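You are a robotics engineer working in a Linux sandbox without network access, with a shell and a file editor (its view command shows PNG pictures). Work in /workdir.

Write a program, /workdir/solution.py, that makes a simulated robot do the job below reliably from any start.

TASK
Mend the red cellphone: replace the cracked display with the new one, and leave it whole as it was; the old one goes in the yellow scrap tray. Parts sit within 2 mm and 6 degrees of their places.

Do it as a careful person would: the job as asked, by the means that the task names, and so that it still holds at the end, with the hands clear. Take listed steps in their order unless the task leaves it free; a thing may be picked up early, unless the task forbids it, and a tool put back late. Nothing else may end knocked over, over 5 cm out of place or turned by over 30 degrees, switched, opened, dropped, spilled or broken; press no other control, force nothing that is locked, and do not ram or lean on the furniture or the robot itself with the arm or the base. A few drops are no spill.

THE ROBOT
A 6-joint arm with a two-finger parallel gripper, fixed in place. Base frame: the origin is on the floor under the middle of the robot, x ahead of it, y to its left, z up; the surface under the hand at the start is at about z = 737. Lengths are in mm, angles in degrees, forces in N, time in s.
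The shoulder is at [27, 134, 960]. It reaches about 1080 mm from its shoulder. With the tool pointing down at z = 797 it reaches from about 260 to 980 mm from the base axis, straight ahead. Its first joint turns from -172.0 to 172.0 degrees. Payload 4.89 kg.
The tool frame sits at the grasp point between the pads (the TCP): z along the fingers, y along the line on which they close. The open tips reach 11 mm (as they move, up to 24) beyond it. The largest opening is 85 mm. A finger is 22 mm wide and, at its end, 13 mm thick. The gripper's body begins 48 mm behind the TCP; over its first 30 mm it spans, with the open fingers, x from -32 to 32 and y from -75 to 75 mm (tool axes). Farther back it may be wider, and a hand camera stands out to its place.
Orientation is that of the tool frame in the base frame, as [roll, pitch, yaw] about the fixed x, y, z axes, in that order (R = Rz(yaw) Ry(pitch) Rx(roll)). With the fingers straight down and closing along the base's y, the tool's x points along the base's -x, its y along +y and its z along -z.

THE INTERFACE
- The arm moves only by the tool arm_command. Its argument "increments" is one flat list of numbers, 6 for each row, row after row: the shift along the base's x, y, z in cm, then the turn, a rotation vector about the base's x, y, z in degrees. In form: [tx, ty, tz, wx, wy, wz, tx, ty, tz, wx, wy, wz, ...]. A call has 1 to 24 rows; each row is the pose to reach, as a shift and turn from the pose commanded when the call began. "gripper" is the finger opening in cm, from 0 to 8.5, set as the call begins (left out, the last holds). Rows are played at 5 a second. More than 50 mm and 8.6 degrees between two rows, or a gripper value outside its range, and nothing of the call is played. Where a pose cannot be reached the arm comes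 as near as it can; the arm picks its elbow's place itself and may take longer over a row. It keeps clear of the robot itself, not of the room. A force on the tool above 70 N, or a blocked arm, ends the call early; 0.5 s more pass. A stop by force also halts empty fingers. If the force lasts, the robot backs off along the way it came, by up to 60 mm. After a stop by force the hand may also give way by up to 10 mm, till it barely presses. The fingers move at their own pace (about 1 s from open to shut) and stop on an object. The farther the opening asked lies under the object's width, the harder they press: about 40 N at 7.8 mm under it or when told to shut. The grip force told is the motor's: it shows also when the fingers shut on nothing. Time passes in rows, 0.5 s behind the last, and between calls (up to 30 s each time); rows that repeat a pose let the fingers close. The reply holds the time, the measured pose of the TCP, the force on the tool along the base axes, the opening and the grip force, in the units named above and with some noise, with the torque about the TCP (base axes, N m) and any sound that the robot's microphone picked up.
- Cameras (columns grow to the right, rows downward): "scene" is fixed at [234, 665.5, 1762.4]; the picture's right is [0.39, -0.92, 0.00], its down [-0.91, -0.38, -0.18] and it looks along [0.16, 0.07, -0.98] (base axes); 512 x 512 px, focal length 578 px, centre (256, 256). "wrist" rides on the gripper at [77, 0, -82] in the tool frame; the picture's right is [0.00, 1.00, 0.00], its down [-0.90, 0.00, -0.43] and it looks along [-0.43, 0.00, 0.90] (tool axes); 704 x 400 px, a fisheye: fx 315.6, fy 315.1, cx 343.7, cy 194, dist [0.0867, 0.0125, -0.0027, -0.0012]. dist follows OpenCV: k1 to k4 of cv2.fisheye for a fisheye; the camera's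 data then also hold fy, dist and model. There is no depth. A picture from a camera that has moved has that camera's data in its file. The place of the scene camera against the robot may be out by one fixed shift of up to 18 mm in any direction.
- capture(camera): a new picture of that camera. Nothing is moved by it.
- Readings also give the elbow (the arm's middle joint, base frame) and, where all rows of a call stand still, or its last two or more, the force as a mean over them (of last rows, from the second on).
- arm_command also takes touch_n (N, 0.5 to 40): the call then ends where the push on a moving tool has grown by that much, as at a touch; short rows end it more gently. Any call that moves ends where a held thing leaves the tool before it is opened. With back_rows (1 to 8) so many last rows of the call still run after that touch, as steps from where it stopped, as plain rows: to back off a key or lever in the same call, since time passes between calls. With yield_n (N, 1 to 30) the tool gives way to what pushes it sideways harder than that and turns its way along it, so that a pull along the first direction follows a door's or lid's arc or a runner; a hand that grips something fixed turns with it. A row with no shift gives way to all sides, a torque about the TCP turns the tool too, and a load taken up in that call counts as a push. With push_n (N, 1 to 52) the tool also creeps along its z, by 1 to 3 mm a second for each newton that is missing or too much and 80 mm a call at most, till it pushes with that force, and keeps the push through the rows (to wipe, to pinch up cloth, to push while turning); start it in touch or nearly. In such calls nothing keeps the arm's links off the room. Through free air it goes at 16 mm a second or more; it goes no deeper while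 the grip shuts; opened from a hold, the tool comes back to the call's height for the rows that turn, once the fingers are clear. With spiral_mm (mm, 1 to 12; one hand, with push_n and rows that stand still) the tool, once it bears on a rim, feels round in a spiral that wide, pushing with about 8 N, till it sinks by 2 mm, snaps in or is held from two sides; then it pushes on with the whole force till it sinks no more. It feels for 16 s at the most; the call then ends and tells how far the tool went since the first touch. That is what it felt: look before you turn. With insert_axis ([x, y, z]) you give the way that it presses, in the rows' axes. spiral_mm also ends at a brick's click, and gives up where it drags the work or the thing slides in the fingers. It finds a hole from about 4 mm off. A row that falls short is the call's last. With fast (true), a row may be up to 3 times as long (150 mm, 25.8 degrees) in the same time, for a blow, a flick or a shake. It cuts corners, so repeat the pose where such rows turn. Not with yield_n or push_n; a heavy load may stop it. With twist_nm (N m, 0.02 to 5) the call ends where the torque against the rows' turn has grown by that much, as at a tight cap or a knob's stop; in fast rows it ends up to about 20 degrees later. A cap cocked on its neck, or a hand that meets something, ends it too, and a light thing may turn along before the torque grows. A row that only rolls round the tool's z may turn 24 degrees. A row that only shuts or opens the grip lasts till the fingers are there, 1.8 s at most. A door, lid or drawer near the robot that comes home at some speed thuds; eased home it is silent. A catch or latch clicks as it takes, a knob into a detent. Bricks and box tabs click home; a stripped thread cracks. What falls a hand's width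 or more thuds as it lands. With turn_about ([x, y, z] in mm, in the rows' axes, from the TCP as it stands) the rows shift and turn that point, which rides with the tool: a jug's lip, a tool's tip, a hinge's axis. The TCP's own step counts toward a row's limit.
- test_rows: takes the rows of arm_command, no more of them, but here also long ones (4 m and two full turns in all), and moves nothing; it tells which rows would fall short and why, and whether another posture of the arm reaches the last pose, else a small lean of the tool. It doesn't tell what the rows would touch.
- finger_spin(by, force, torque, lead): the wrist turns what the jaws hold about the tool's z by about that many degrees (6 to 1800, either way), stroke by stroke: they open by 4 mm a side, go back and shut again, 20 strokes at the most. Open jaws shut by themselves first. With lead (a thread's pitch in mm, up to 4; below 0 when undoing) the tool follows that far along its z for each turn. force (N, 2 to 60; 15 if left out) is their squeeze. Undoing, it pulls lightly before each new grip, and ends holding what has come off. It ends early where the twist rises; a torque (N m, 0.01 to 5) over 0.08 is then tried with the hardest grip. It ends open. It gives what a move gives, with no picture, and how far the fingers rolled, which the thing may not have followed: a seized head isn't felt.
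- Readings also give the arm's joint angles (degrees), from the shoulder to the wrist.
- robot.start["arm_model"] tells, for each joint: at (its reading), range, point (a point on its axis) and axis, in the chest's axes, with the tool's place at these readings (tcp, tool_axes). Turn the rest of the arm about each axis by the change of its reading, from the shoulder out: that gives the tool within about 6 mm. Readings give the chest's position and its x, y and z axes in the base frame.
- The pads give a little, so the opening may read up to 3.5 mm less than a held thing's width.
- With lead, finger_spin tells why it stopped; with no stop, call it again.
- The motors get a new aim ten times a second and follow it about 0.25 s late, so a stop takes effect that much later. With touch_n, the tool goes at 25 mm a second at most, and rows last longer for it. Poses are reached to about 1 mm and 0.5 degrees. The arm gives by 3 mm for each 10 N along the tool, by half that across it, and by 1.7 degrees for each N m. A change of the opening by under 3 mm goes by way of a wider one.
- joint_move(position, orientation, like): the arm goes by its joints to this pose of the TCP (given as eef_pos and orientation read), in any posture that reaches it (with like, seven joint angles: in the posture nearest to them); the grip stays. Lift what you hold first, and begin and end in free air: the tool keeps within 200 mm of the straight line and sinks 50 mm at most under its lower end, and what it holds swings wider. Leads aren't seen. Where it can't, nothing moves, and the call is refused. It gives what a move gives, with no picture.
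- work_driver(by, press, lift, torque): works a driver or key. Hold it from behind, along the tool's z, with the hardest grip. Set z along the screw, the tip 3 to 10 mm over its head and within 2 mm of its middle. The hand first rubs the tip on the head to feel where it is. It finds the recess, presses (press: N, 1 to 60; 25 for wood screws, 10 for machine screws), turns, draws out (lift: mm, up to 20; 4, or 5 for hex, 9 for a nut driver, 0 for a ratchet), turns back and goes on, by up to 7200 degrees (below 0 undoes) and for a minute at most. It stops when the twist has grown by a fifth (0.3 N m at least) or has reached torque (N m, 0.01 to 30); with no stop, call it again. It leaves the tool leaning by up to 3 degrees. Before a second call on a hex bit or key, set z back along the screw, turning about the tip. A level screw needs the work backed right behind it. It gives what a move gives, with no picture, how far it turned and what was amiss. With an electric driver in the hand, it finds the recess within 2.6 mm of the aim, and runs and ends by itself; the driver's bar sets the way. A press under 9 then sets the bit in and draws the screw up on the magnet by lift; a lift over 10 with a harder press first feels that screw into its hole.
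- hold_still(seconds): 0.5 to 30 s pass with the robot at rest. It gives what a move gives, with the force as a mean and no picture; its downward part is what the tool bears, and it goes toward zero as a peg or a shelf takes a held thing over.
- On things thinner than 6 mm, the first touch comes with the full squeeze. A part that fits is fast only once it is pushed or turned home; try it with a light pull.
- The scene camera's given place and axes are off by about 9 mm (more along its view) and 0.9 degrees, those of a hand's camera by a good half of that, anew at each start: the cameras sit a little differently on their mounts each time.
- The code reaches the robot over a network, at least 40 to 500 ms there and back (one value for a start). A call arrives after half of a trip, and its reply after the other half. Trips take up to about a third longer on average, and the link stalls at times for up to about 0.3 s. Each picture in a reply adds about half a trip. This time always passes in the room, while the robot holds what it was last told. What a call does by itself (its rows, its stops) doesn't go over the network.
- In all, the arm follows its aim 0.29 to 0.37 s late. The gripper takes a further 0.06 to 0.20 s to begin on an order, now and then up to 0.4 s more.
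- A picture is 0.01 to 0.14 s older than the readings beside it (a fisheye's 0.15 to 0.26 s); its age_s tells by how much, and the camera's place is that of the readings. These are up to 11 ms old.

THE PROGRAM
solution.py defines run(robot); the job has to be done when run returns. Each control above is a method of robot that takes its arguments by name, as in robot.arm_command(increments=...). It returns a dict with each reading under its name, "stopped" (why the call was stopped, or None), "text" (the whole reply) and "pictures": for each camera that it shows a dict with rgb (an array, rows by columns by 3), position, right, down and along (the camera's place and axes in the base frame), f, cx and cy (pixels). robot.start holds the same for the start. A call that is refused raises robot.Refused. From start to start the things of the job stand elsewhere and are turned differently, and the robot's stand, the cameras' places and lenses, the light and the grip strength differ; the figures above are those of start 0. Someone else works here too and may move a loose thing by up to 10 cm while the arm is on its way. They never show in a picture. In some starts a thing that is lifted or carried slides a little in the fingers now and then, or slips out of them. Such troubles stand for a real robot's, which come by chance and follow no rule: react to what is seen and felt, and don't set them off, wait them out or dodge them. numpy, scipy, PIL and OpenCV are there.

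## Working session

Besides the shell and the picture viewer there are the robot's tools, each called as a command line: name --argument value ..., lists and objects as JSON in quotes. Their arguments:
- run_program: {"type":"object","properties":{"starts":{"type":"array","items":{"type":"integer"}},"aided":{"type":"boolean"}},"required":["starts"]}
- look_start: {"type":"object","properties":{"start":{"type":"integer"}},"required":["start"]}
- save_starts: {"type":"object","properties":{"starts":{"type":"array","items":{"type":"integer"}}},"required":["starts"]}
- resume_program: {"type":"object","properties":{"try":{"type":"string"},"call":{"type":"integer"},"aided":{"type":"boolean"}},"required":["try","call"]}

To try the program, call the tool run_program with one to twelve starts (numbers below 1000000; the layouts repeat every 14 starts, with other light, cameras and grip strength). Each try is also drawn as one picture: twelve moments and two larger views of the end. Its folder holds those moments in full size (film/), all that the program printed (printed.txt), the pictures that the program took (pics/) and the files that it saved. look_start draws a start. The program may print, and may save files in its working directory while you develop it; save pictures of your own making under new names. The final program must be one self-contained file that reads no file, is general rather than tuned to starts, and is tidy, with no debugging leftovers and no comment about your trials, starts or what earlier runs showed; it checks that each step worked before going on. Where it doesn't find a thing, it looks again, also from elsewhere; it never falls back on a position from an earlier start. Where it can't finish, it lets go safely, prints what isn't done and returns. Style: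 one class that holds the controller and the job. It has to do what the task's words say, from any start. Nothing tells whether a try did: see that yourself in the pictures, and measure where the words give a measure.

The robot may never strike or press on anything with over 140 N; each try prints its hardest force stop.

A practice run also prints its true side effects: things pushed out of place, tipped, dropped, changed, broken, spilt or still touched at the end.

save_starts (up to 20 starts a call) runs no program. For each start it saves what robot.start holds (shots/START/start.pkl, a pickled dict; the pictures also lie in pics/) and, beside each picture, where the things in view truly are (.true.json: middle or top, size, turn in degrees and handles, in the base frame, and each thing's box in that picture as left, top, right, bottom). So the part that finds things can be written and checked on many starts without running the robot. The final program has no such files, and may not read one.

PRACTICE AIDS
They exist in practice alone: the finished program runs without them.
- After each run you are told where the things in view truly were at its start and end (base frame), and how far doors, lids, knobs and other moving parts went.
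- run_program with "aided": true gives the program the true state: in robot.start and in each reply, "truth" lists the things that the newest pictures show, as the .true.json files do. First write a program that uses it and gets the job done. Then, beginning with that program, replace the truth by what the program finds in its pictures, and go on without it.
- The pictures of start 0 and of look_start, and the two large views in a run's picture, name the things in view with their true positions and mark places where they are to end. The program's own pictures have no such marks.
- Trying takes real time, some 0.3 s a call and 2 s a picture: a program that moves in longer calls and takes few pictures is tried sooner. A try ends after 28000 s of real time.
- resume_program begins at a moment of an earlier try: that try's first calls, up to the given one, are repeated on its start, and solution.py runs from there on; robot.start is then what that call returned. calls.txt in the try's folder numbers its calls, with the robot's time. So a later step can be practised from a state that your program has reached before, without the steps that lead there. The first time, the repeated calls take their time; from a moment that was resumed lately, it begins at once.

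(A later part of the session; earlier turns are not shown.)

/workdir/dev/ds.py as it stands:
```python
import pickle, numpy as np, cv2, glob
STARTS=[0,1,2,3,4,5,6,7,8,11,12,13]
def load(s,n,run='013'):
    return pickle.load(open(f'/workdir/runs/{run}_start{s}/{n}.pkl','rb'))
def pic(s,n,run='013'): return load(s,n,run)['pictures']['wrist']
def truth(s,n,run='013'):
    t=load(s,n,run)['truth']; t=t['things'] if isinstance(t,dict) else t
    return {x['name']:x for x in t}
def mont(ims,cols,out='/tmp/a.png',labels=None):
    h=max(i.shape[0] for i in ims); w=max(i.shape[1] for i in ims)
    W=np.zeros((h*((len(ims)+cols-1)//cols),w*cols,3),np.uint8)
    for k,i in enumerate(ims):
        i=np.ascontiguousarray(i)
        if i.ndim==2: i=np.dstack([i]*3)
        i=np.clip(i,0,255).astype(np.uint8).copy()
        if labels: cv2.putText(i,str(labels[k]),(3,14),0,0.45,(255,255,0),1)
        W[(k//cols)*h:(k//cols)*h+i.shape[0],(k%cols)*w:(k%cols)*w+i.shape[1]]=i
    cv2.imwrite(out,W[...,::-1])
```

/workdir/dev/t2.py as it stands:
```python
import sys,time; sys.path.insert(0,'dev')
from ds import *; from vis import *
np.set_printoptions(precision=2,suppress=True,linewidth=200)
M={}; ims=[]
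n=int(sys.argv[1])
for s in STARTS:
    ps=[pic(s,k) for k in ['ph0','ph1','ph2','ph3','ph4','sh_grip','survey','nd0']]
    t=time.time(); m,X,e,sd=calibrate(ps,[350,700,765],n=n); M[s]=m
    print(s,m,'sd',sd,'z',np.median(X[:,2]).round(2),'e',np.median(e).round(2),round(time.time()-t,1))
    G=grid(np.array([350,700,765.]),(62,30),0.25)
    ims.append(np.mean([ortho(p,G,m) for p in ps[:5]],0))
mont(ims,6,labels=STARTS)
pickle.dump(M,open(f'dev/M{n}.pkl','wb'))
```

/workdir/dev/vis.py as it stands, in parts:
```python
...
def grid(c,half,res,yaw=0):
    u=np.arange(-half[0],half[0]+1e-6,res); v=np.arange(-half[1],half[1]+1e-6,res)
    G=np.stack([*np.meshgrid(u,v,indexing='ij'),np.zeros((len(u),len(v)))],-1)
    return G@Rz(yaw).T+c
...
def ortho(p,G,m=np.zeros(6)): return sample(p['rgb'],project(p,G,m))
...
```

View /tmp/a.png

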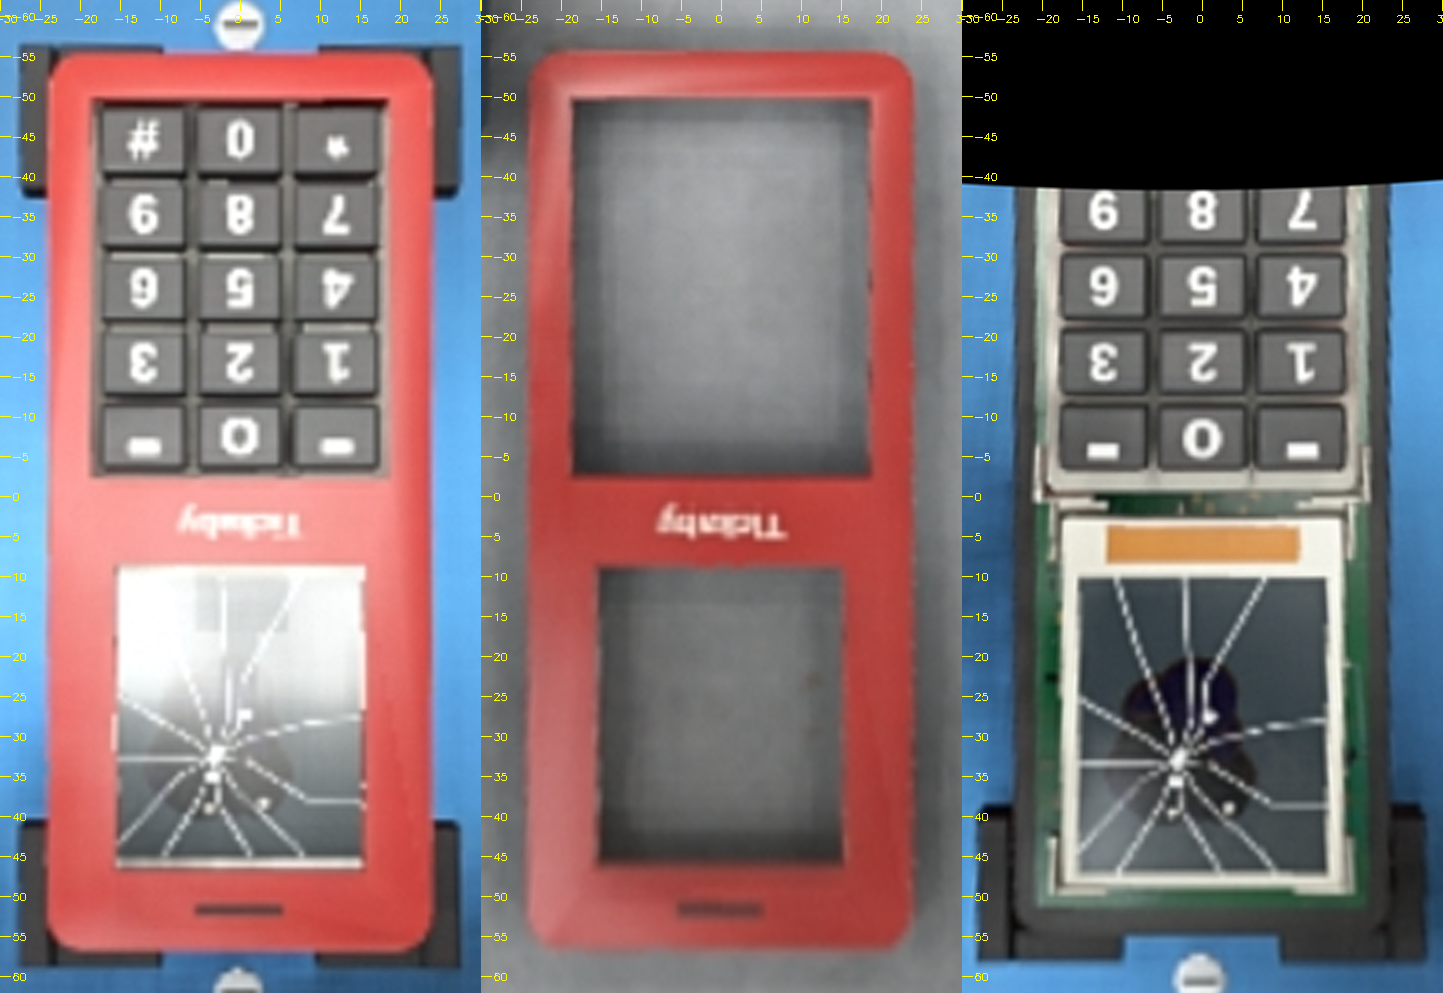

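View /tmp/b.png

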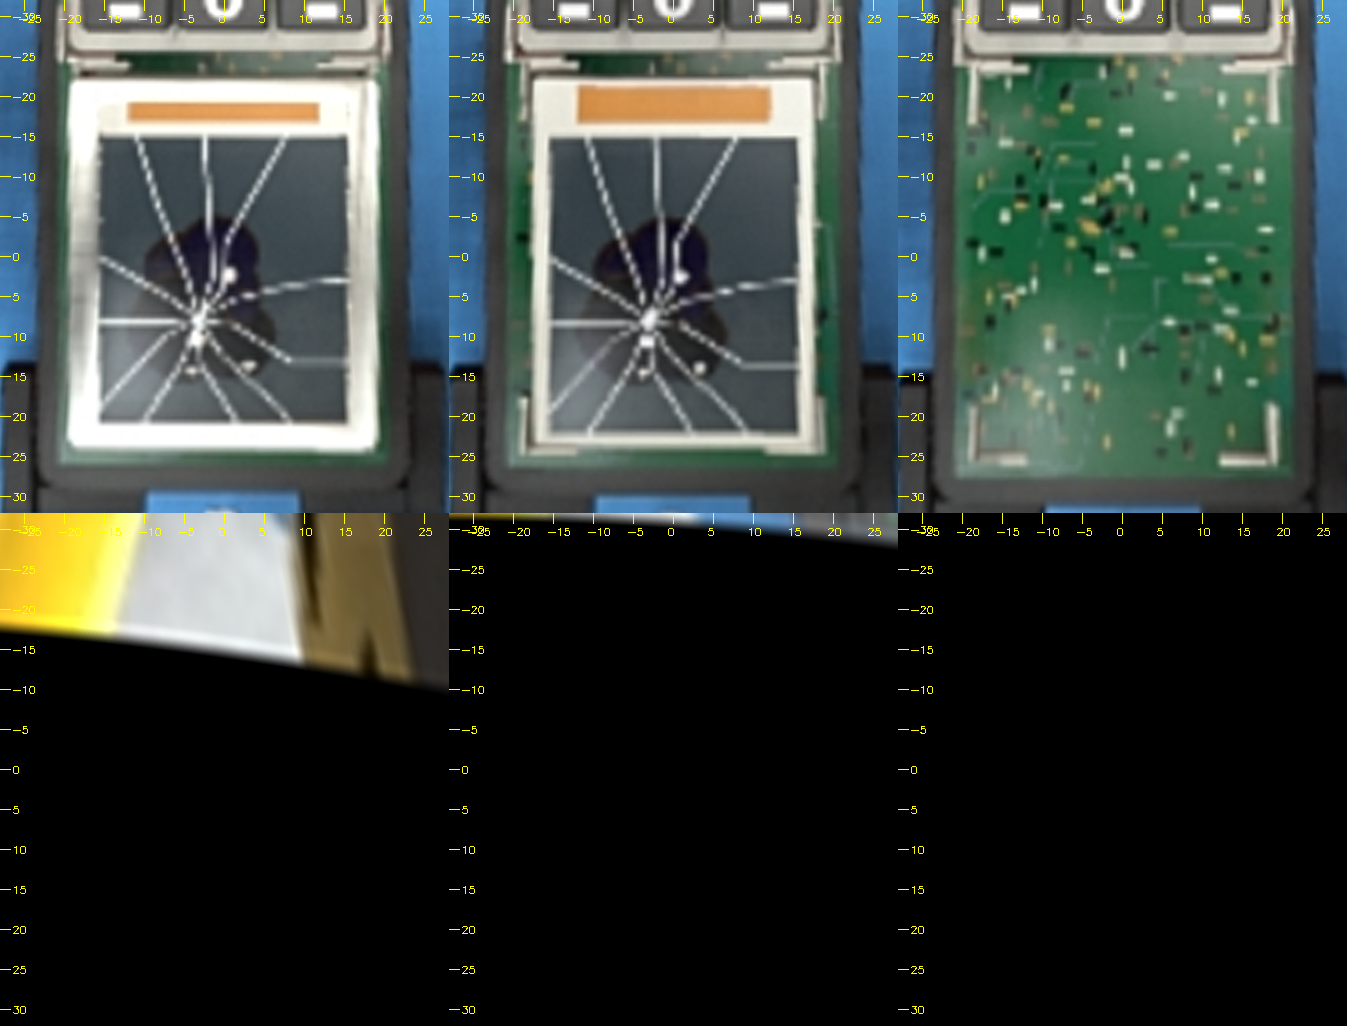

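```bash
cd /workdir; cat > dev/t4.py <<'EOF'
import sys,re; sys.path.insert(0,'dev')
from ds import *; from vis import *
np.set_printoptions(precision=2,suppress=True,linewidth=200)
for s in [0,1,3,11]:
    last=None; seen=set()
    for l in open(f'runs/013_start{s}/printed.txt'):
        m=re.search(r' t ([\d.]+) p (\[.*?\]) o (\[.*?\])',l)
        if m: last=(np.array(eval(m[2])),Rot.from_euler('xyz',eval(m[3]),degrees=True).as_matrix(),float(m[1]))
        elif l.startswith('     '):
            n=l.split()[0]
            if n in seen: continue
            seen.add(n)
            if len(seen)>12: break
            p=pic(s,n); c,A=cam(p)
            print(s,n,(c-last[0])@last[1],Rot.from_matrix(last[1].T@A).as_euler('xyz',degrees=True),p['age_s'],load(s,n).get('clock'),last[2])
EOF
python dev/t4.py
```

```text
0 survey [ 76.5   0.2 -81.7] [-25.52   0.02  89.92] 0.237 None 3.8
0 ph0 [ 76.5  -0.1 -81.9] [-25.54   0.02  89.92] 0.234 None 5.8
0 ph1 [ 76.76  -0.16 -81.87] [-25.51  -0.06  89.89] 0.222 None 8.8
0 ph2 [ 76.57   0.29 -81.97] [-25.49   0.02  89.9 ] 0.24 None 13.6
0 ph3 [ 76.55  -0.27 -81.85] [-25.48  -0.03  89.94] 0.219 None 16.8
0 ph4 [ 76.45   0.19 -81.62] [-25.5   -0.02  89.91] 0.237 None 19.0
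0 nd0 [ 76.39  -0.36 -81.63] [-25.59   0.07  89.9 ] 0.226 None 21.4
0 nd1 [ 76.6   0.1 -81.6] [-25.58  -0.02  89.88] 0.245 None 22.9
0 sh_grip [ 76.4    0.03 -81.7 ] [-25.57   0.02  89.96] 0.238 None 29.1
0 sh_hand0 [ 76.5   0.1 -81.7] [-25.57   0.03  89.87] 0.227 None 31.5
0 sh_hand1 [ 76.56  -0.4  -81.63] [-25.48   0.01  89.89] 0.24 None 34.1
0 sh_mat [ 76.6  -0.2 -81.9] [-25.53  -0.01  89.88] 0.216 None 40.2
1 survey [ 77.24   0.23 -81.87] [-25.54  -0.06  90.  ] 0.184 None 3.2
1 ph0 [ 76.9    0.63 -81.9 ] [-25.44  -0.05  90.01] 0.174 None 5.7
1 ph1 [ 76.25   0.63 -82.07] [-25.4   -0.05  90.01] 0.185 None 9.1
1 ph2 [ 76.98   0.19 -81.97] [-25.5   -0.04  89.95] 0.165 None 14.3
1 ph3 [ 77.26   0.33 -81.91] [-25.53  -0.06  89.96] 0.166 None 18.0
1 ph4 [ 77.12   0.65 -81.69] [-25.45  -0.09  90.  ] 0.186 None 20.6
1 nd0 [ 77.24   0.2  -82.17] [-25.47  -0.02  89.95] 0.169 None 23.3
1 nd1 [ 77.24   0.64 -81.86] [-25.48  -0.15  89.93] 0.165 None 25.4
1 sh_grip [ 76.94   0.16 -81.87] [-25.48  -0.05  89.96] 0.178 None 30.6
1 sh_hand0 [ 76.94   0.56 -82.07] [-25.46  -0.02  89.94] 0.178 None 33.4
1 sh_hand1 [ 77.1    0.59 -82.  ] [-25.44  -0.02  89.94] 0.175 None 36.5
1 sh_mat [ 77.19   0.51 -81.93] [-25.54  -0.09  89.95] 0.194 None 43.3
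3 survey [ 77.5    0.34 -81.9 ] [-25.49   0.14  90.  ] 0.169 None 4.1
3 ph0 [ 77.3    0.18 -82.1 ] [-25.5    0.04  89.97] 0.172 None 7.0
3 ph1 [ 77.08   0.45 -81.87] [-25.6    0.08  89.93] 0.17 None 10.8
3 ph2 [ 77.47  -0.18 -82.1 ] [-25.36   0.02  89.9 ] 0.165 None 16.5
3 ph3 [ 77.6    0.37 -81.6 ] [-25.52   0.07  89.94] 0.19 None 20.4
3 ph4 [ 77.33   0.35 -81.85] [-25.44   0.11  89.94] 0.183 None 23.5
3 nd0 [ 76.8    0.43 -81.9 ] [-25.42   0.14  89.99] 0.166 None 26.6
3 nd1 [ 77.2    0.24 -81.9 ] [-25.42   0.02  89.9 ] 0.191 None 29.0
3 sh_grip [ 77.1    0.16 -81.9 ] [-25.42   0.11  89.91] 0.181 None 37.0
3 sh_hand0 [ 77.3   -0.04 -81.8 ] [-25.43   0.13  89.9 ] 0.165 None 40.2
3 sh_hand1 [ 77.4    0.26 -81.9 ] [-25.43   0.14  89.89] 0.175 None 43.7
3 sh_mat [ 77.5    0.56 -81.9 ] [-25.42   0.12  89.91] 0.178 None 51.6
11 survey [ 76.8  -0.3 -82.1] [-25.54  -0.02  90.01] 0.182 None 3.0
11 ph0 [ 76.9  -0.6 -82.2] [-25.54   0.01  90.03] 0.17 None 5.1
11 ph1 [ 77.3   -0.42 -81.97] [-25.47  -0.1   90.05] 0.188 None 8.2
11 ph2 [ 76.46   0.02 -81.87] [-25.48  -0.01  90.05] 0.175 None 13.2
11 ph3 [ 77.01  -0.74 -81.7 ] [-25.58   0.06  90.08] 0.192 None 16.5
11 ph4 [ 76.65   0.   -82.4 ] [-25.49  -0.02  89.98] 0.176 None 18.9
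11 nd0 [ 76.89  -0.62 -81.93] [-25.57   0.    90.  ] 0.173 None 21.2
11 nd1 [ 76.74  -0.58 -81.97] [-25.51  -0.07  90.  ] 0.163 None 22.9
11 sh_grip [ 76.49  -0.62 -81.93] [-25.59   0.01  89.98] 0.185 None 29.1
11 sh_hand0 [ 76.89  -0.62 -82.13] [-25.6    0.03  90.  ] 0.172 None 31.6
11 sh_hand1 [ 77.04  -0.52 -82.07] [-25.49   0.02  90.  ] 0.181 None 34.4
11 sh_mat [ 76.9   -0.25 -82.1 ] [-25.52  -0.04  90.  ] 0.173 None 40.7
```

```bash
cd /workdir; cat >> dev/ds.py <<'EOF'
import re
from scipy.spatial.transform import Rotation as Rot
_R={}
def readings(s):
    if s not in _R:
        out={}; last=None
        for l in open(f'/workdir/runs/013_start{s}/printed.txt'):
            m=re.search(r' t ([\d.]+) p (\[.*?\]) o (\[.*?\]).* open ([\d.]+)',l)
            if m: last=(np.array(eval(m[2])),Rot.from_euler('xyz',eval(m[3]),degrees=True).as_matrix(),float(m[4]))
            elif l.startswith('     '): out.setdefault(l.split()[0],last)
        _R[s]=out
    return _R[s]
NOM=Rot.from_euler('xyz',[-25.5,0,90],degrees=True).as_matrix()
def tpic(s,n):
    p=dict(pic(s,n)); t,R,o=readings(s)[n]
    A=R@NOM; p['position']=t+R@[77,0,-82]; p['right'],p['down'],p['along']=A.T; p['tcp']=t; p['R']=R; p['opening']=o
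    return p
EOF
sed -i 's/ps=\[pic(s,k)/ps=[tpic(s,k)/' dev/t2.py; python dev/t2.py 6; cat > dev/t5.py <<'EOF'
import sys,time; sys.path.insert(0,'dev')
from ds import *; from vis import *
M=pickle.load(open('dev/M6.pkl','rb'))
ims=[];lab=[]
for n in ['bz_hand0','bz_hand1','bz_hand2','bz_mat0','bz_mat1']:
  for s in STARTS:
    c=truth(s,n).get('display bezel')
    if c is None: c=truth(s,'bz_mat0')['display bezel']
    ims.append(ortho(tpic(s,n),grid(np.array(c['centre'])+[0,0,2],(32,28),0.45),M[s])); lab.append(f'{s} {n[3:]}')
mont(ims,12,'/tmp/b.png',labels=lab)
EOF
python dev/t5.py
```

```text
0 [ 1.53  1.39 -6.6  -0.16  0.14  0.09] sd [0.05 0.05 0.08 0.02 0.02 0.01] z 765.3 e 0.34 5.1
1 [ 2.02 -3.07  1.94 -0.09 -0.23 -0.16] sd [0.05 0.05 0.09 0.02 0.02 0.01] z 765.1 e 0.31 5.8
2 [-0.73  5.76  7.61 -0.09 -0.02  0.04] sd [0.04 0.05 0.07 0.02 0.02 0.01] z 765.3 e 0.34 4.9
3 [ 2.63  2.12 -8.76 -0.73  0.19  0.24] sd [0.05 0.05 0.08 0.02 0.02 0.01] z 765.2 e 0.46 4.6
4 [ 0.01  2.83 -3.06  0.09  0.09  0.19] sd [0.04 0.05 0.08 0.02 0.02 0.01] z 765.04 e 0.41 5.6
5 [-4.08  1.58  3.65 -0.19  0.25 -0.17] sd [0.04 0.05 0.07 0.02 0.02 0.01] z 765.08 e 0.31 5.0
6 [ 0.75 -2.41  9.15 -0.2   0.11  0.4 ] sd [0.04 0.04 0.07 0.01 0.01 0.01] z 765.23 e 0.44 4.5
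7 [-0.52  0.3  -7.28 -0.56  0.16 -0.06] sd [0.05 0.05 0.08 0.02 0.02 0.01] z 765.7 e 0.33 7.3
8 [ 6.54 -5.82 -1.94 -0.45  0.14 -0.27] sd [0.05 0.06 0.08 0.02 0.02 0.01] z 765.39 e 0.31 6.3
11 [ 0.92  2.84 -6.25 -0.41  0.25 -0.25] sd [0.05 0.05 0.08 0.02 0.02 0.01] z 765.67 e 0.38 5.4
12 [ 4.27 -3.75  6.15 -0.49 -0.25  0.1 ] sd [0.04 0.05 0.07 0.02 0.02 0.01] z 765.47 e 0.43 4.4
13 [-1.53  4.8  -2.47  0.27 -0.15  0.13] sd [0.05 0.05 0.08 0.02 0.02 0.01] z 765.14 e 0.3 4.4
```

View /tmp/b.png

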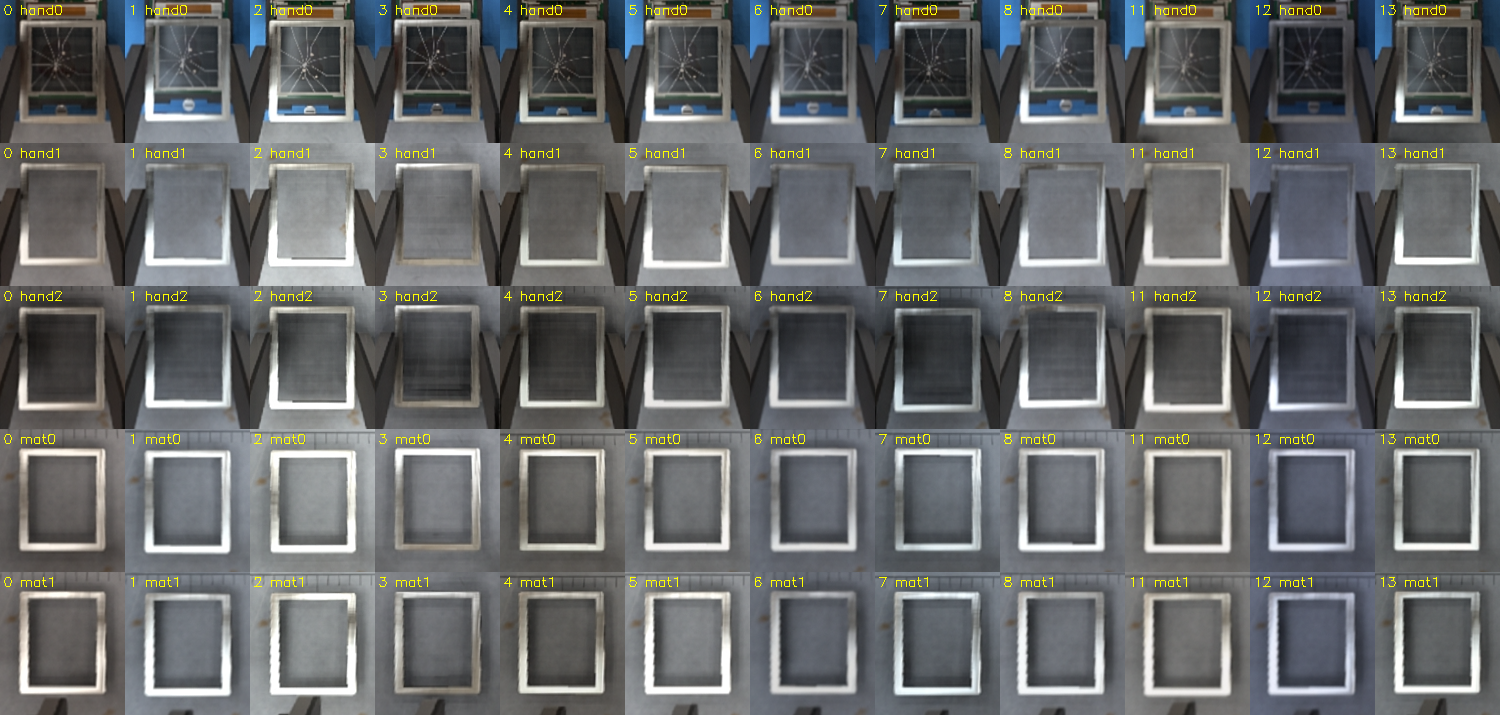

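```bash
cd /workdir; cat > dev/v2.py <<'EOF'
from types import SimpleNamespace
import cv2
import numpy as np
from scipy.spatial.transform import Rotation

LIGHT, RED, YELLOW = range(3)
MIXES = np.float32([[1/3, 1/3, 1/3], [1, -1, 0], [0, 1, -1]])

def pose(shift=(0, 0, 0), turn=(0, 0, 0)):
    T = np.eye(4)
    T[:3, :3] = Rotation.from_rotvec(turn, degrees=True).as_matrix()
    T[:3, 3] = shift
    return T
def apply(T, points): return points @ T[:3, :3].T + T[:3, 3]
inv=np.linalg.inv
def vec(T): return np.r_[T[:3,3],Rotation.from_matrix(T[:3,:3]).as_rotvec(degrees=True)]

def outline(x0, x1, half, profile, channel, side, corner=1.5):
    profile = np.array(profile + profile[-1:] * (5 - len(profile)), float)
    rows = []
    for out, a, b in (((-1, 0), (x0, -half), (x0, half)), ((1, 0), (x1, -half), (x1, half)),
                      ((0, -1), (x0, -half), (x1, -half)), ((0, 1), (x0, half), (x1, half))):
        a, b = np.array(a, float), np.array(b, float)
        length = np.linalg.norm(b - a)
        for s in np.linspace(corner, length - corner, max(1, int(length / 2.5))):
            xy = a + (b - a) * s / length + profile[:, :1] * out
            rows.append((np.c_[xy, profile[:, 1]], (*out, 0), channel, side))
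    return rows

def part(name, size, *outlines):
    points, out, channel, side = map(np.array, zip(*sum(outlines, [])))
    return SimpleNamespace(name=name, length=size[0], width=size[1], height=size[2], points=points, out=out, channel=channel, side=side,
        grp=np.concatenate([[i]*len(o) for i,o in enumerate(outlines)]))

SHELL = part('front shell', (112, 48, 6),
    outline(-56, 56, 24, [(0, 0), (0, 3.5), (-0.4, 4.8), (-1.2, 5.6), (-2.5, 6)], RED, 1, 7),
    outline(-49.7, -2.3, 18.6, [(0, 6), (0, 5)], RED, -1),
    outline(8.8, 46.2, 15.5, [(0, 6), (0, 5)], RED, -1))
BEZEL = part('bezel', (46, 38.4, 4),
    outline(-23, 23, 19.2, [(0, 4), (0, 3.4)], LIGHT, 1, 2.5),
    outline(-20, 20, 15.8, [(0, 4), (0, 3.4)], LIGHT, -1))
DISPLAY = part('display', (46, 35, 3),
    outline(-23, 23, 17.5, [(0, 3)], LIGHT, 1, 2.5),
    outline(-15.3, 21.3, 15.5, [(0, 3)], LIGHT, -1),
    outline(-21.7, -17.2, 12, [(0, 3)], RED, 1))
TRAY = part('tray', (120, 95, 24), outline(-60, 60, 47.5, [(0, 24), (0, 22), (-3, 0)], YELLOW, 1, 14))

class V:
    def __init__(s): s.mount=None
    def view(s,p):
        T=np.eye(4); T[:3,:3]=p['R']; T[:3,3]=p['tcp']
        C=np.eye(4); C[:3,:3]=np.column_stack([p['right'],p['down'],p['along']]); C[:3,3]=p['position']
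        if s.mount is None: s.mount=inv(T)@C
        return SimpleNamespace(lens=p,tool=T,opening=p['opening'],mix=p['rgb'].astype(np.float32)@MIXES.T)
    def project(self, view, points, mount=None):
        q = apply(inv(view.tool @ (self.mount if mount is None else mount)), points)
        lens = view.lens
        r = np.hypot(q[..., 0], q[..., 1]) + 1e-9
        angle = np.arctan2(r, q[..., 2])
        if lens.get('model') == 'fisheye':
            spread = angle * np.polyval([*lens['dist'][::-1], 1], angle ** 2)
        else:
            spread = np.tan(np.minimum(angle, 1.5))
        return q[..., :2] * (spread / r)[..., None] * (lens['f'], lens.get('fy', lens['f'])) + (lens['cx'], lens['cy'])
    def visible(self, view, points):
        uv = self.project(view, points)
        rows, columns = view.mix.shape[:2]
        inside = ((uv > 4) & (uv < (columns - 5, rows - 16))).all(-1)
        eye = self.mount[:3, 3]
        ray = apply(inv(view.tool), points) - eye
        ahead = np.maximum(-ray[..., 0], 1e-6)
        near, far = (eye[0] - 12) / ahead, np.minimum((eye[0] + 12) / ahead, 1)
        tips=np.interp(view.opening,[0,20,35.5,42.6,48.4,56.4,70.2,85.1], [23.7,24.2,23.1,22.15,21.3,19.8,16.2,10.8])
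        hidden = (near < 1) & (eye[2] + near * ray[..., 2] < tips + 2) & (np.abs(eye[1] + far * ray[..., 1]) > view.opening / 2 + 1.5)
        return inside & ~hidden
    def edges(self, part, T, view, reach):
        points = apply(T, part.points)
        uv = self.project(view, points)
        out = part.out @ T[:3, :3].T
        along = self.project(view, points[:, 0] + np.cross(T[:3, 2], out)) - uv[:, 0]
        along /= np.linalg.norm(along, axis=1, keepdims=True)
        normal = along[:, ::-1] * (1, -1)
        normal *= np.sign(np.sum(normal * (self.project(view, points[:, 0] + out) - uv[:, 0]), 1))[:, None]
        index = np.arange(len(uv))
        rim = np.argmax(part.side[:, None] * np.sum(uv * normal[:, None], 2), 1)
        uv = uv[index, rim]
        steps = np.arange(-reach - 0.5, reach + 0.51, 0.25)
        taps = (uv[:, None, None] + steps[:, None, None] * normal[:, None, None] + np.arange(-2, 3)[:, None] * along[:, None, None])
        taps = np.float32(taps.reshape(len(uv), -1, 2))
        level = cv2.remap(view.mix, taps[..., 0], taps[..., 1], cv2.INTER_CUBIC)[index, :, part.channel]
        level = level.reshape(len(uv), len(steps), -1).mean(2)
        slope = part.side[:, None] * (level[:, :-4] - level[:, 4:])
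        steps = steps[2:-2]
        left, mid, right = slope[:, :-2], slope[:, 1:-1], slope[:, 2:]
        score = np.where((mid >= left) & (mid > right) & (mid > 3), np.sqrt(np.abs(mid)) * np.exp(-(steps[1:-1] / reach) ** 2), 0)
        best = np.argmax(score, 1)
        left, mid, right = left[index, best], mid[index, best], right[index, best]
        offset = steps[best + 1] + 0.125 * (left - right) / np.minimum(left - 2 * mid + right, -1e-6)
        seen = self.visible(view, points[index, rim])
        weight = np.where(seen & (score[index, best] > 0), np.clip(mid / 15, 0, 1), 0)
        offset=np.where(weight>0,offset,0)
        return SimpleNamespace(points=part.points[index, rim], normal=normal, goal=uv + offset[:, None] * normal, weight=weight, seen=seen, offset=offset, mid=mid)
    def fit(self, part, guess, views, slack, reaches=(8, 5, 3, 2, 1.5, 1.5), calibrate=False):
        slack = np.array([*slack, *((6, 6, 6, 0.6, 0.6, 0.6) if calibrate else ())], float)
        mount = self.mount
        def poses(x):
            x = x * slack
            return guess @ pose(x[:3], x[3:6]), mount @ pose(x[6:9], x[9:]) if calibrate else mount
        def errors(x):
            T, M = poses(x)
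            return np.concatenate([np.sum((self.project(v, apply(T, e.points), M) - e.goal) * e.normal, 1) for v, e in zip(views, found)])
        x = np.zeros(len(slack))
        for reach in reaches:
            T, self.mount = poses(x)
            found = [self.edges(part, T, view, reach) for view in views]
            weight = np.concatenate([e.weight for e in found])
            error = errors(x)
            J = np.column_stack([(errors(x + d) - error) / 1e-3 for d in np.eye(len(x)) * 1e-3])
            step = np.zeros(len(x))
            for scale in reach * np.array([1, 0.6, 0.4, 0.3, 0.3]):
                w = weight / (1 + ((error + J @ step) / scale) ** 2) ** 2
                step = -np.linalg.solve(J.T * w @ J + np.eye(len(x)), J.T * w @ error + x)
            x = x + step
        T, self.mount = poses(x)
        good = weight * (np.abs(errors(x)) < 1)
        self.dbg=(found,errors(x))
        return T, good.sum() / max(sum(e.seen.sum() for e in found), 0.5 * len(good))
EOF
cat > dev/t6.py <<'EOF'
import sys,time; sys.path.insert(0,'dev')
from ds import *; from v2 import *
np.set_printoptions(precision=2,suppress=True,linewidth=200)
def resid(v,part,acc):
    found,err=v.dbg; err=err.reshape(len(found),-1)
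    for i,(e,r) in enumerate(zip(found,err)):
        for g in np.unique(part.grp):
            for j,o in enumerate([(-1,0),(1,0),(0,-1),(0,1)]):
                k=(part.grp==g)&(part.out[:,:2]==o).all(1)&(e.weight>0)
                acc.setdefault((i,g,j),[]).append(-np.median(r[k]) if k.any() else np.nan)
def table(acc):
    for i in sorted({k[0] for k in acc}):
        print('  view',i,' | '.join(' '.join('%5.2f(%.2f)'%(np.nanmean(acc[i,g,j]),np.nanstd(acc[i,g,j])) for j in range(4)) for g in sorted({k[1] for k in acc})))
if __name__=='__main__':
  M={};acc={}; names=sys.argv[1].split(',')
  for s in STARTS:
    v=V(); vs=[v.view(tpic(s,k)) for k in names]; m0=v.mount; t=time.time()
    T,q=v.fit(SHELL,pose([350,700,759]),vs[:1],(20,20,20,.01,.01,5),reaches=(20,14,8,5,3))
    T=pose(T[:3,3],[0,0,vec(T)[5]])
    T,q=v.fit(SHELL,T,vs,(20,20,20,.01,.01,5),reaches=(30,20,14,10,8,5,3,2,1.5,1.5),calibrate=True)
    M[s]=v.mount; resid(v,SHELL,acc)
    print(s,vec(T)-[350,700,759,0,0,0],round(q,2),vec(inv(m0)@v.mount),round(time.time()-t,1), readings(s)['sh_grip'][0][1])
  table(acc); pickle.dump(M,open('dev/MT.pkl','wb'))
EOF
python dev/t6.py ph0,ph1,ph2,ph3,ph4,sh_grip,survey,nd0 2>&1 | grep -v Warn
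```

```text
  print('  view',i,' | '.join(' '.join('%5.2f(%.2f)'%(np.nanmean(acc[i,g,j]),np.nanstd(acc[i,g,j])) for j in range(4)) for g in sorted({k[1] for k in acc})))
  var = nanvar(a, axis=axis, dtype=dtype, out=out, ddof=ddof,
0 [-0.2  -0.05  1.48 -0.   -0.   -0.2 ] 0.82 [ 1.75  1.76 -6.75 -0.11  0.01  0.31] 0.7 699.9
1 [-0.4   0.18  0.68  0.   -0.   -0.05] 0.83 [ 2.03 -2.37  2.85  0.15 -0.25 -0.12] 0.8 700.3
2 [-0.4  -0.03  0.19 -0.   -0.   -0.28] 0.8 [-0.56  5.96  8.35  0.04 -0.14  0.25] 0.7 700.1
3 [-0.82  0.08  0.4  -0.   -0.   -0.  ] 0.8 [ 2.59  2.47 -8.29 -0.59  0.19  0.22] 0.7 700.2
4 [-0.37  0.03  1.    0.   -0.   -0.37] 0.81 [ 0.52  3.5  -3.03  0.26 -0.14  0.55] 0.7 700.4
5 [-0.18 -0.04  0.72 -0.   -0.   -0.57] 0.84 [-3.42  2.1   3.95 -0.01 -0.07  0.28] 0.7 700.1
6 [-0.46 -0.18  0.18 -0.   -0.   -0.27] 0.72 [ 0.98 -2.1   9.67 -0.05 -0.02  0.56] 0.7 699.5
7 [-0.42 -0.18  0.69 -0.   -0.   -0.02] 0.75 [-0.48  0.7  -6.54 -0.38  0.13 -0.07] 0.7 700.0
8 [-0.76 -0.29  0.56 -0.   -0.   -0.23] 0.76 [ 6.83 -5.37 -1.6  -0.25 -0.02 -0.03] 0.7 699.9
11 [-0.58 -0.18  0.51 -0.   -0.   -0.42] 0.79 [ 1.42  3.18 -5.02 -0.21  0.01  0.08] 0.6 699.8
12 [-0.28 -0.27  0.51 -0.   -0.   -0.32] 0.74 [ 4.77 -3.81  6.76 -0.44 -0.49  0.42] 0.7 699.9
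13 [-0.46 -0.07  0.43  0.   -0.    0.02] 0.81 [-1.44  5.28 -1.92  0.45 -0.21  0.08] 0.8 699.6
  view 0 -1.04(0.16)  0.93(0.27)  0.53(0.24)  0.50(0.25) | -0.11(0.22) -0.66(0.27) -0.16(0.18) -0.09(0.21) |  1.19(0.14) -0.41(0.42) -0.17(0.16) -0.28(0.22)
  view 1 -0.27(0.16)  1.14(0.23) -0.06(0.10)  0.98(0.23) | -0.19(0.19) -0.41(0.31)  0.01(0.23) -0.26(0.23) |  1.12(0.20) -0.18(0.44) -0.00(0.17) -0.53(0.23)
  view 2 -0.09(0.12)  1.02(0.29)  0.72(0.25) -0.38(0.27) | -0.18(0.19) -0.67(0.30) -0.34(0.34)  0.26(0.39) |  1.21(0.16) -0.30(0.35) -0.42(0.31)  0.32(0.35)
  view 3 -0.05(0.37)  1.23(0.05)  0.44(0.24)  0.46(0.25) | -0.42(0.28) -0.25(0.31) -0.17(0.24) -0.04(0.23) |  0.85(0.24)  0.17(0.30) -0.41(0.20) -0.04(0.24)
  view 4 -0.97(0.22)  0.96(0.31) -0.50(0.38)  0.93(0.39) | -0.21(0.27) -0.48(0.26)  0.35(0.37) -0.26(0.38) |  1.06(0.22) -0.46(0.43)  0.25(0.36) -0.56(0.42)
  view 5 -0.22(1.01)  0.52(0.43)  0.88(0.33)  0.58(0.25) |  0.44(0.40) -0.78(0.49)  0.03(0.48) -0.29(0.44) |  0.98(0.07) -0.03(0.37) -0.01(0.44) -0.55(0.40)
  view 6  0.04(0.08)  0.50(0.21)  0.33(0.10)  0.16(0.11) |  0.25(0.14) -0.65(0.18) -0.04(0.11) -0.06(0.10) |  0.93(0.24) -0.08(0.13) -0.11(0.11) -0.25(0.08)
  view 7 -0.24(0.50)   nan(nan)  0.09(0.42)  0.40(0.15) |  0.74(0.62) -0.78(0.47) -0.27(0.17)  0.95(0.27) |  1.04(0.11)   nan(nan) -0.27(0.29)  1.07(0.23)
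```

```bash
cd /workdir; cat > dev/t7.py <<'EOF'
import sys,time,warnings; sys.path.insert(0,'dev'); warnings.simplefilter('ignore')
from ds import *; from v2 import *; from t6 import resid,table
from scipy.optimize import least_squares
np.set_printoptions(precision=2,suppress=True,linewidth=200)
def mk(p):
    zl,z1,ins,zt,a0,a1,ah,b0,b1,bh,zp,g=p
    prof=[(g,zl),(g,z1)]+[(g-ins*(1-np.cos(t)),z1+(zt-z1)*np.sin(t)) for t in np.radians([30,55,80])]
    return part('s',(112,48,6),outline(-56,56,24,prof,RED,1,7),outline(a0,a1,ah,[(0,zt),(0,zp)],RED,-1),outline(b0,b1,bh,[(0,zt),(0,zp)],RED,-1))
p=np.array([0,3.5,2.,6,-49.7,-2.3,18.6,8.3,46.2,15.5,5,0]); sig=np.array([2,2,2,.1,1,1,1,1,1,1,1,.3]); p0=p.copy()
M=pickle.load(open('dev/MT.pkl','rb'))
names='ph0,ph1,ph2,ph3,ph4,sh_grip,survey'.split(',')
VS={}
for s in STARTS:
    v=V(); VS[s]=(v,[v.view(tpic(s,k)) for k in names],[v.view(tpic(s,k)) for k in ('sh_mat','sh_hand1')]); v.mount=M[s]
for it in range(4):
    P=mk(p); data=[]; acc={}; acc2={}
    for s in STARTS:
        v,vs,ex=VS[s]
        T,q=v.fit(P,pose([350,700,759]),vs,(.02,.02,.02,.01,.01,.02),reaches=(3,2,1.5,1.5),calibrate=True); resid(v,P,acc)
        data+=[(v,w,T,e) for w,e in zip(vs,v.dbg[0])]
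        T,q=v.fit(P,pose([465,770,737]),ex[:1],(5,5,.02,.01,.01,2)); data.append((v,ex[0],T,v.dbg[0][0])); resid(v,P,acc2)
    def f(p):
        P=mk(p); r=[]
        for v,w,T,e in data:
            uv=v.project(w,apply(T,P.points)); d=P.side*np.max(P.side[:,None]*np.sum((uv-e.goal[:,None])*e.normal[:,None],2),1)
            r.append(d*e.weight)
        return np.r_[np.concatenate(r),3*(p-p0)/sig]
    p=least_squares(f,p,loss='soft_l1',f_scale=0.5,max_nfev=6,diff_step=None).x; print(p)
table(acc); table(acc2)
pickle.dump({s:VS[s][0].mount for s in STARTS},open('dev/MT2.pkl','wb'))
P=mk(p)
for s in STARTS:
    v,vs,ex=VS[s]
    T,q=v.fit(P,pose([350,700,759]),vs,(20,20,20,.01,.01,5),reaches=(3,2,1.5,1.5),calibrate=True)
    print(s,vec(T)-[350,700,759,0,0,0],round(q,2))
EOF
python dev/t7.py
```

```text
[  0.52   5.1    5.01   5.52 -49.79  -2.82  18.47   7.93  45.63  15.32   4.98  -0.16]
[  1.34   5.23   0.63   5.43 -49.85  -2.94  18.48   7.89  45.57  15.32   5.01  -0.14]
[  1.65   5.12   2.82   5.58 -49.92  -2.96  18.51   7.83  45.61  15.34   4.98  -0.09]
[  1.73   5.11   2.47   5.6  -49.97  -2.97  18.52   7.82  45.63  15.35   4.98  -0.07]
  view 0 -0.30(0.20) -0.13(0.24)  0.17(0.18)  0.15(0.15) | -0.03(0.24) -0.04(0.30)  0.00(0.18)  0.03(0.22) | -0.07(0.21) -0.03(0.19)  0.07(0.16) -0.01(0.17)
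  view 1  0.01(0.26) -0.15(0.14)  0.40(0.26)  0.24(0.21) |  0.15(0.20)  0.05(0.25) -0.01(0.21) -0.04(0.30) |  0.06(0.21)  0.02(0.17)  0.07(0.18) -0.20(0.20)
  view 2 -0.07(0.42) -0.23(0.40)  0.16(0.19) -0.15(0.28) | -0.03(0.47) -0.02(0.44)  0.10(0.25) -0.06(0.24) |  0.10(0.46)  0.13(0.42)  0.11(0.27)  0.14(0.27)
  view 3  0.04(0.30) -0.33(0.25)  0.09(0.16)  0.05(0.17) |  0.12(0.26) -0.11(0.38)  0.01(0.20)  0.07(0.19) |  0.09(0.34)  0.15(0.27) -0.02(0.18)  0.17(0.22)
  view 4 -0.36(0.29)  0.10(0.23) -0.14(0.43)  0.48(0.17) | -0.07(0.31)  0.19(0.21) -0.17(0.17)  0.27(0.22) | -0.22(0.34)  0.05(0.22) -0.11(0.18)  0.09(0.23)
  view 5 -0.27(0.70) -0.48(0.24)  0.09(0.46) -0.09(0.37) |  0.58(0.43) -0.36(0.35)  0.13(0.46) -0.03(0.50) |  0.33(0.33)  0.22(0.39)  0.21(0.46) -0.15(0.43)
  view 6  0.04(0.10)  0.06(0.12)  0.25(0.13)  0.11(0.09) |  0.10(0.14) -0.06(0.16)  0.05(0.09)  0.01(0.16) | -0.02(0.19)  0.38(0.17)  0.03(0.08) -0.08(0.12)
  view 0 -0.33(0.17) -0.36(0.20)  0.02(0.07) -0.04(0.05) |  0.08(0.13) -0.07(0.07) -0.02(0.08)  0.09(0.06) | -0.14(0.15) -0.69(0.17) -0.09(0.08) -0.01(0.06)
0 [ 0.13 -0.03  0.4   0.    0.    0.19] 0.98
1 [-0.12  0.17  0.15  0.    0.   -0.14] 0.98
2 [0.02 0.   0.29 0.   0.   0.06] 0.97
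3 [-0.27  0.07  0.43  0.    0.    0.03] 0.97
4 [-0.04 -0.05  0.19  0.    0.   -1.14] 0.97
5 [ 0.17  0.06  0.01  0.    0.   -0.04] 0.98
6 [ 0.01 -0.1   0.21  0.    0.    0.82] 0.94
7 [ 0.06 -0.16  0.77  0.    0.    0.15] 0.98
8 [-0.01 -0.16  0.31  0.   -0.    0.25] 0.98
11 [-0.15 -0.12  0.6   0.    0.    0.05] 0.96
12 [ 0.27 -0.29  0.51  0.    0.   -0.06] 0.95
13 [-0.09  0.03 -0.07  0.    0.    0.93] 0.97
```

```bash
cd /workdir; python - <<'EOF'
import re
s=open('dev/v2.py').read()
s=s.replace("""[(0, 0), (0, 3.5), (-0.4, 4.8), (-1.2, 5.6), (-2.5, 6)], RED, 1, 7""","""[(0, 1.2), (0, 4.6), (-0.3, 5.2), (-1.5, 5.7)], RED, 1, 7""")
s=s.replace("outline(-49.7, -2.3, 18.6, [(0, 6), (0, 5)], RED, -1)","outline(-50, -3, 18.5, [(0, 5.7), (0, 5)], RED, -1)").replace("outline(8.8, 46.2, 15.5, [(0, 6), (0, 5)], RED, -1)","outline(7.9, 45.7, 15.4, [(0, 5.7), (0, 5)], RED, -1)")
open('dev/v2.py','w').write(s)
EOF
cat > dev/t8.py <<'EOF'
import sys,time,warnings; sys.path.insert(0,'dev'); warnings.simplefilter('ignore')
from ds import *; from v2 import *; from t6 import resid,table
np.set_printoptions(precision=2,suppress=True,linewidth=200)
M=pickle.load(open('dev/MT2.pkl','rb'))
def test(P,name,key,slack,z=None,show=False):
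    acc={}; out=[]
    for s in STARTS:
        v=V(); vs=[v.view(tpic(s,k)) for k in name.split(',')]; v.mount=M[s]
        t=truth(s,name.split(',')[0]).get(key)
        if t is None: continue
        c=np.array(t['centre'],float); c[2]=z if z else t['foot_top_z'][0]
        T,q=v.fit(P,pose(c,[0,0,t['yaw']+90]),vs,slack,reaches=(4,3,2,1.5,1.5)); resid(v,P,acc)
        out.append(np.r_[vec(T)-[*c,0,0,0],q])
        if show: print('    ',s,out[-1])
    print(name,'mean',np.mean(out,0),'sd',np.std(out,0),'minq',np.min(out,0)[-1].round(2)); table(acc)
if __name__=='__main__':
  fx=(.001,)*6; pl=(3,3,.01,.01,.01,3)
  test(BEZEL,'bz_in','display bezel',fx); test(BEZEL,'bz_in','display bezel',pl); test(BEZEL,'bz_mat0,bz_mat1','display bezel',pl)
  test(DISPLAY,'cd_in','cracked display',fx); test(DISPLAY,'cd_in','cracked display',pl); test(DISPLAY,'cd_tray','cracked display',pl)
EOF
python dev/t8.py; cat > dev/t9.py <<'EOF'
import sys,time; sys.path.insert(0,'dev')
from ds import *; from v2 import *
M=pickle.load(open('dev/MT2.pkl','rb'))
ims=[];lab=[]
for n,key in [('nd0','new display'),('nd1','new display'),('cd_hand0','cracked display'),('tray','cracked display'),('cd_tray','cracked display')]:
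  for s in STARTS:
    c=truth(s,n).get(key) or truth(s,'cd_hand0')[key]
    v=V(); w=v.view(tpic(s,n)); v.mount=M[s]; u=v.project(w,np.array(c['centre'],float))
    ims.append(cv2.getRectSubPix(w.lens['rgb'],(124,140),tuple(u))); lab.append(f"{s} t{c['tilt']}")
mont(ims,12,'/tmp/b.png',labels=lab)
EOF
python dev/t9.py
```

```text
bz_in mean [ 0.    0.   -0.   -0.    0.    0.    0.78] sd [0.   0.   0.   0.   0.   0.   0.06] minq 0.68
  view 0 -0.57(0.31) -0.60(0.57) -0.27(0.28) -0.24(0.35) | -0.17(0.43) -0.16(0.55) -0.62(0.47) -0.97(0.22)
bz_in mean [ 0.03 -0.   -0.   -0.    0.    0.04  0.78] sd [0.24 0.16 0.   0.   0.   0.2  0.05] minq 0.7
  view 0 -0.52(0.38) -0.55(0.52) -0.28(0.14) -0.23(0.09) | -0.10(0.37) -0.21(0.32) -0.88(0.20) -1.02(0.18)
bz_mat0,bz_mat1 mean [-0.06  0.05 -0.    0.    0.    0.05  0.77] sd [0.35 0.28 0.   0.   0.   0.25 0.08] minq 0.63
  view 0 -0.37(0.35) -0.65(0.65) -0.05(0.24) -0.73(0.20) | -0.08(0.32) -0.72(0.43) -0.62(0.30) -1.08(0.17)
  view 1 -0.46(0.34) -0.83(0.38) -0.44(0.21) -0.19(0.21) |  0.17(0.49) -0.70(0.36) -0.95(0.31) -0.75(0.17)
cd_in mean [-0.  -0.  -0.   0.  -0.  -0.   0.8] sd [0.   0.   0.   0.   0.   0.   0.16] minq 0.5
  view 0 -0.04(0.66) -0.40(0.76) -0.23(0.39) -0.49(0.36) |  0.67(0.48) -0.70(0.55) -0.41(0.36) -0.46(0.41) |  0.21(0.53) -0.48(0.53) -0.33(0.37) -0.35(0.45)
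cd_in mean [-0.24 -0.04 -0.    0.    0.    0.1   0.94] sd [0.24 0.21 0.   0.   0.   0.24 0.05] minq 0.84
  view 0 -0.60(0.24) -0.39(0.19) -0.32(0.10) -0.38(0.17) |  0.15(0.16) -0.36(0.31) -0.48(0.15) -0.41(0.14) | -0.36(0.18)  0.03(0.20) -0.52(0.32) -0.18(0.24)
cd_tray mean [-0.21  0.01 -0.    0.    0.   -0.26  0.94] sd [0.25 0.24 0.   0.   0.   1.12 0.05] minq 0.79
  view 0 -0.75(0.19) -0.35(0.16) -0.44(0.14) -0.61(0.19) |  0.03(0.19) -0.35(0.19) -0.46(0.23) -0.39(0.14) | -0.46(0.22)  0.09(0.24) -0.35(0.34) -0.21(0.37)
```

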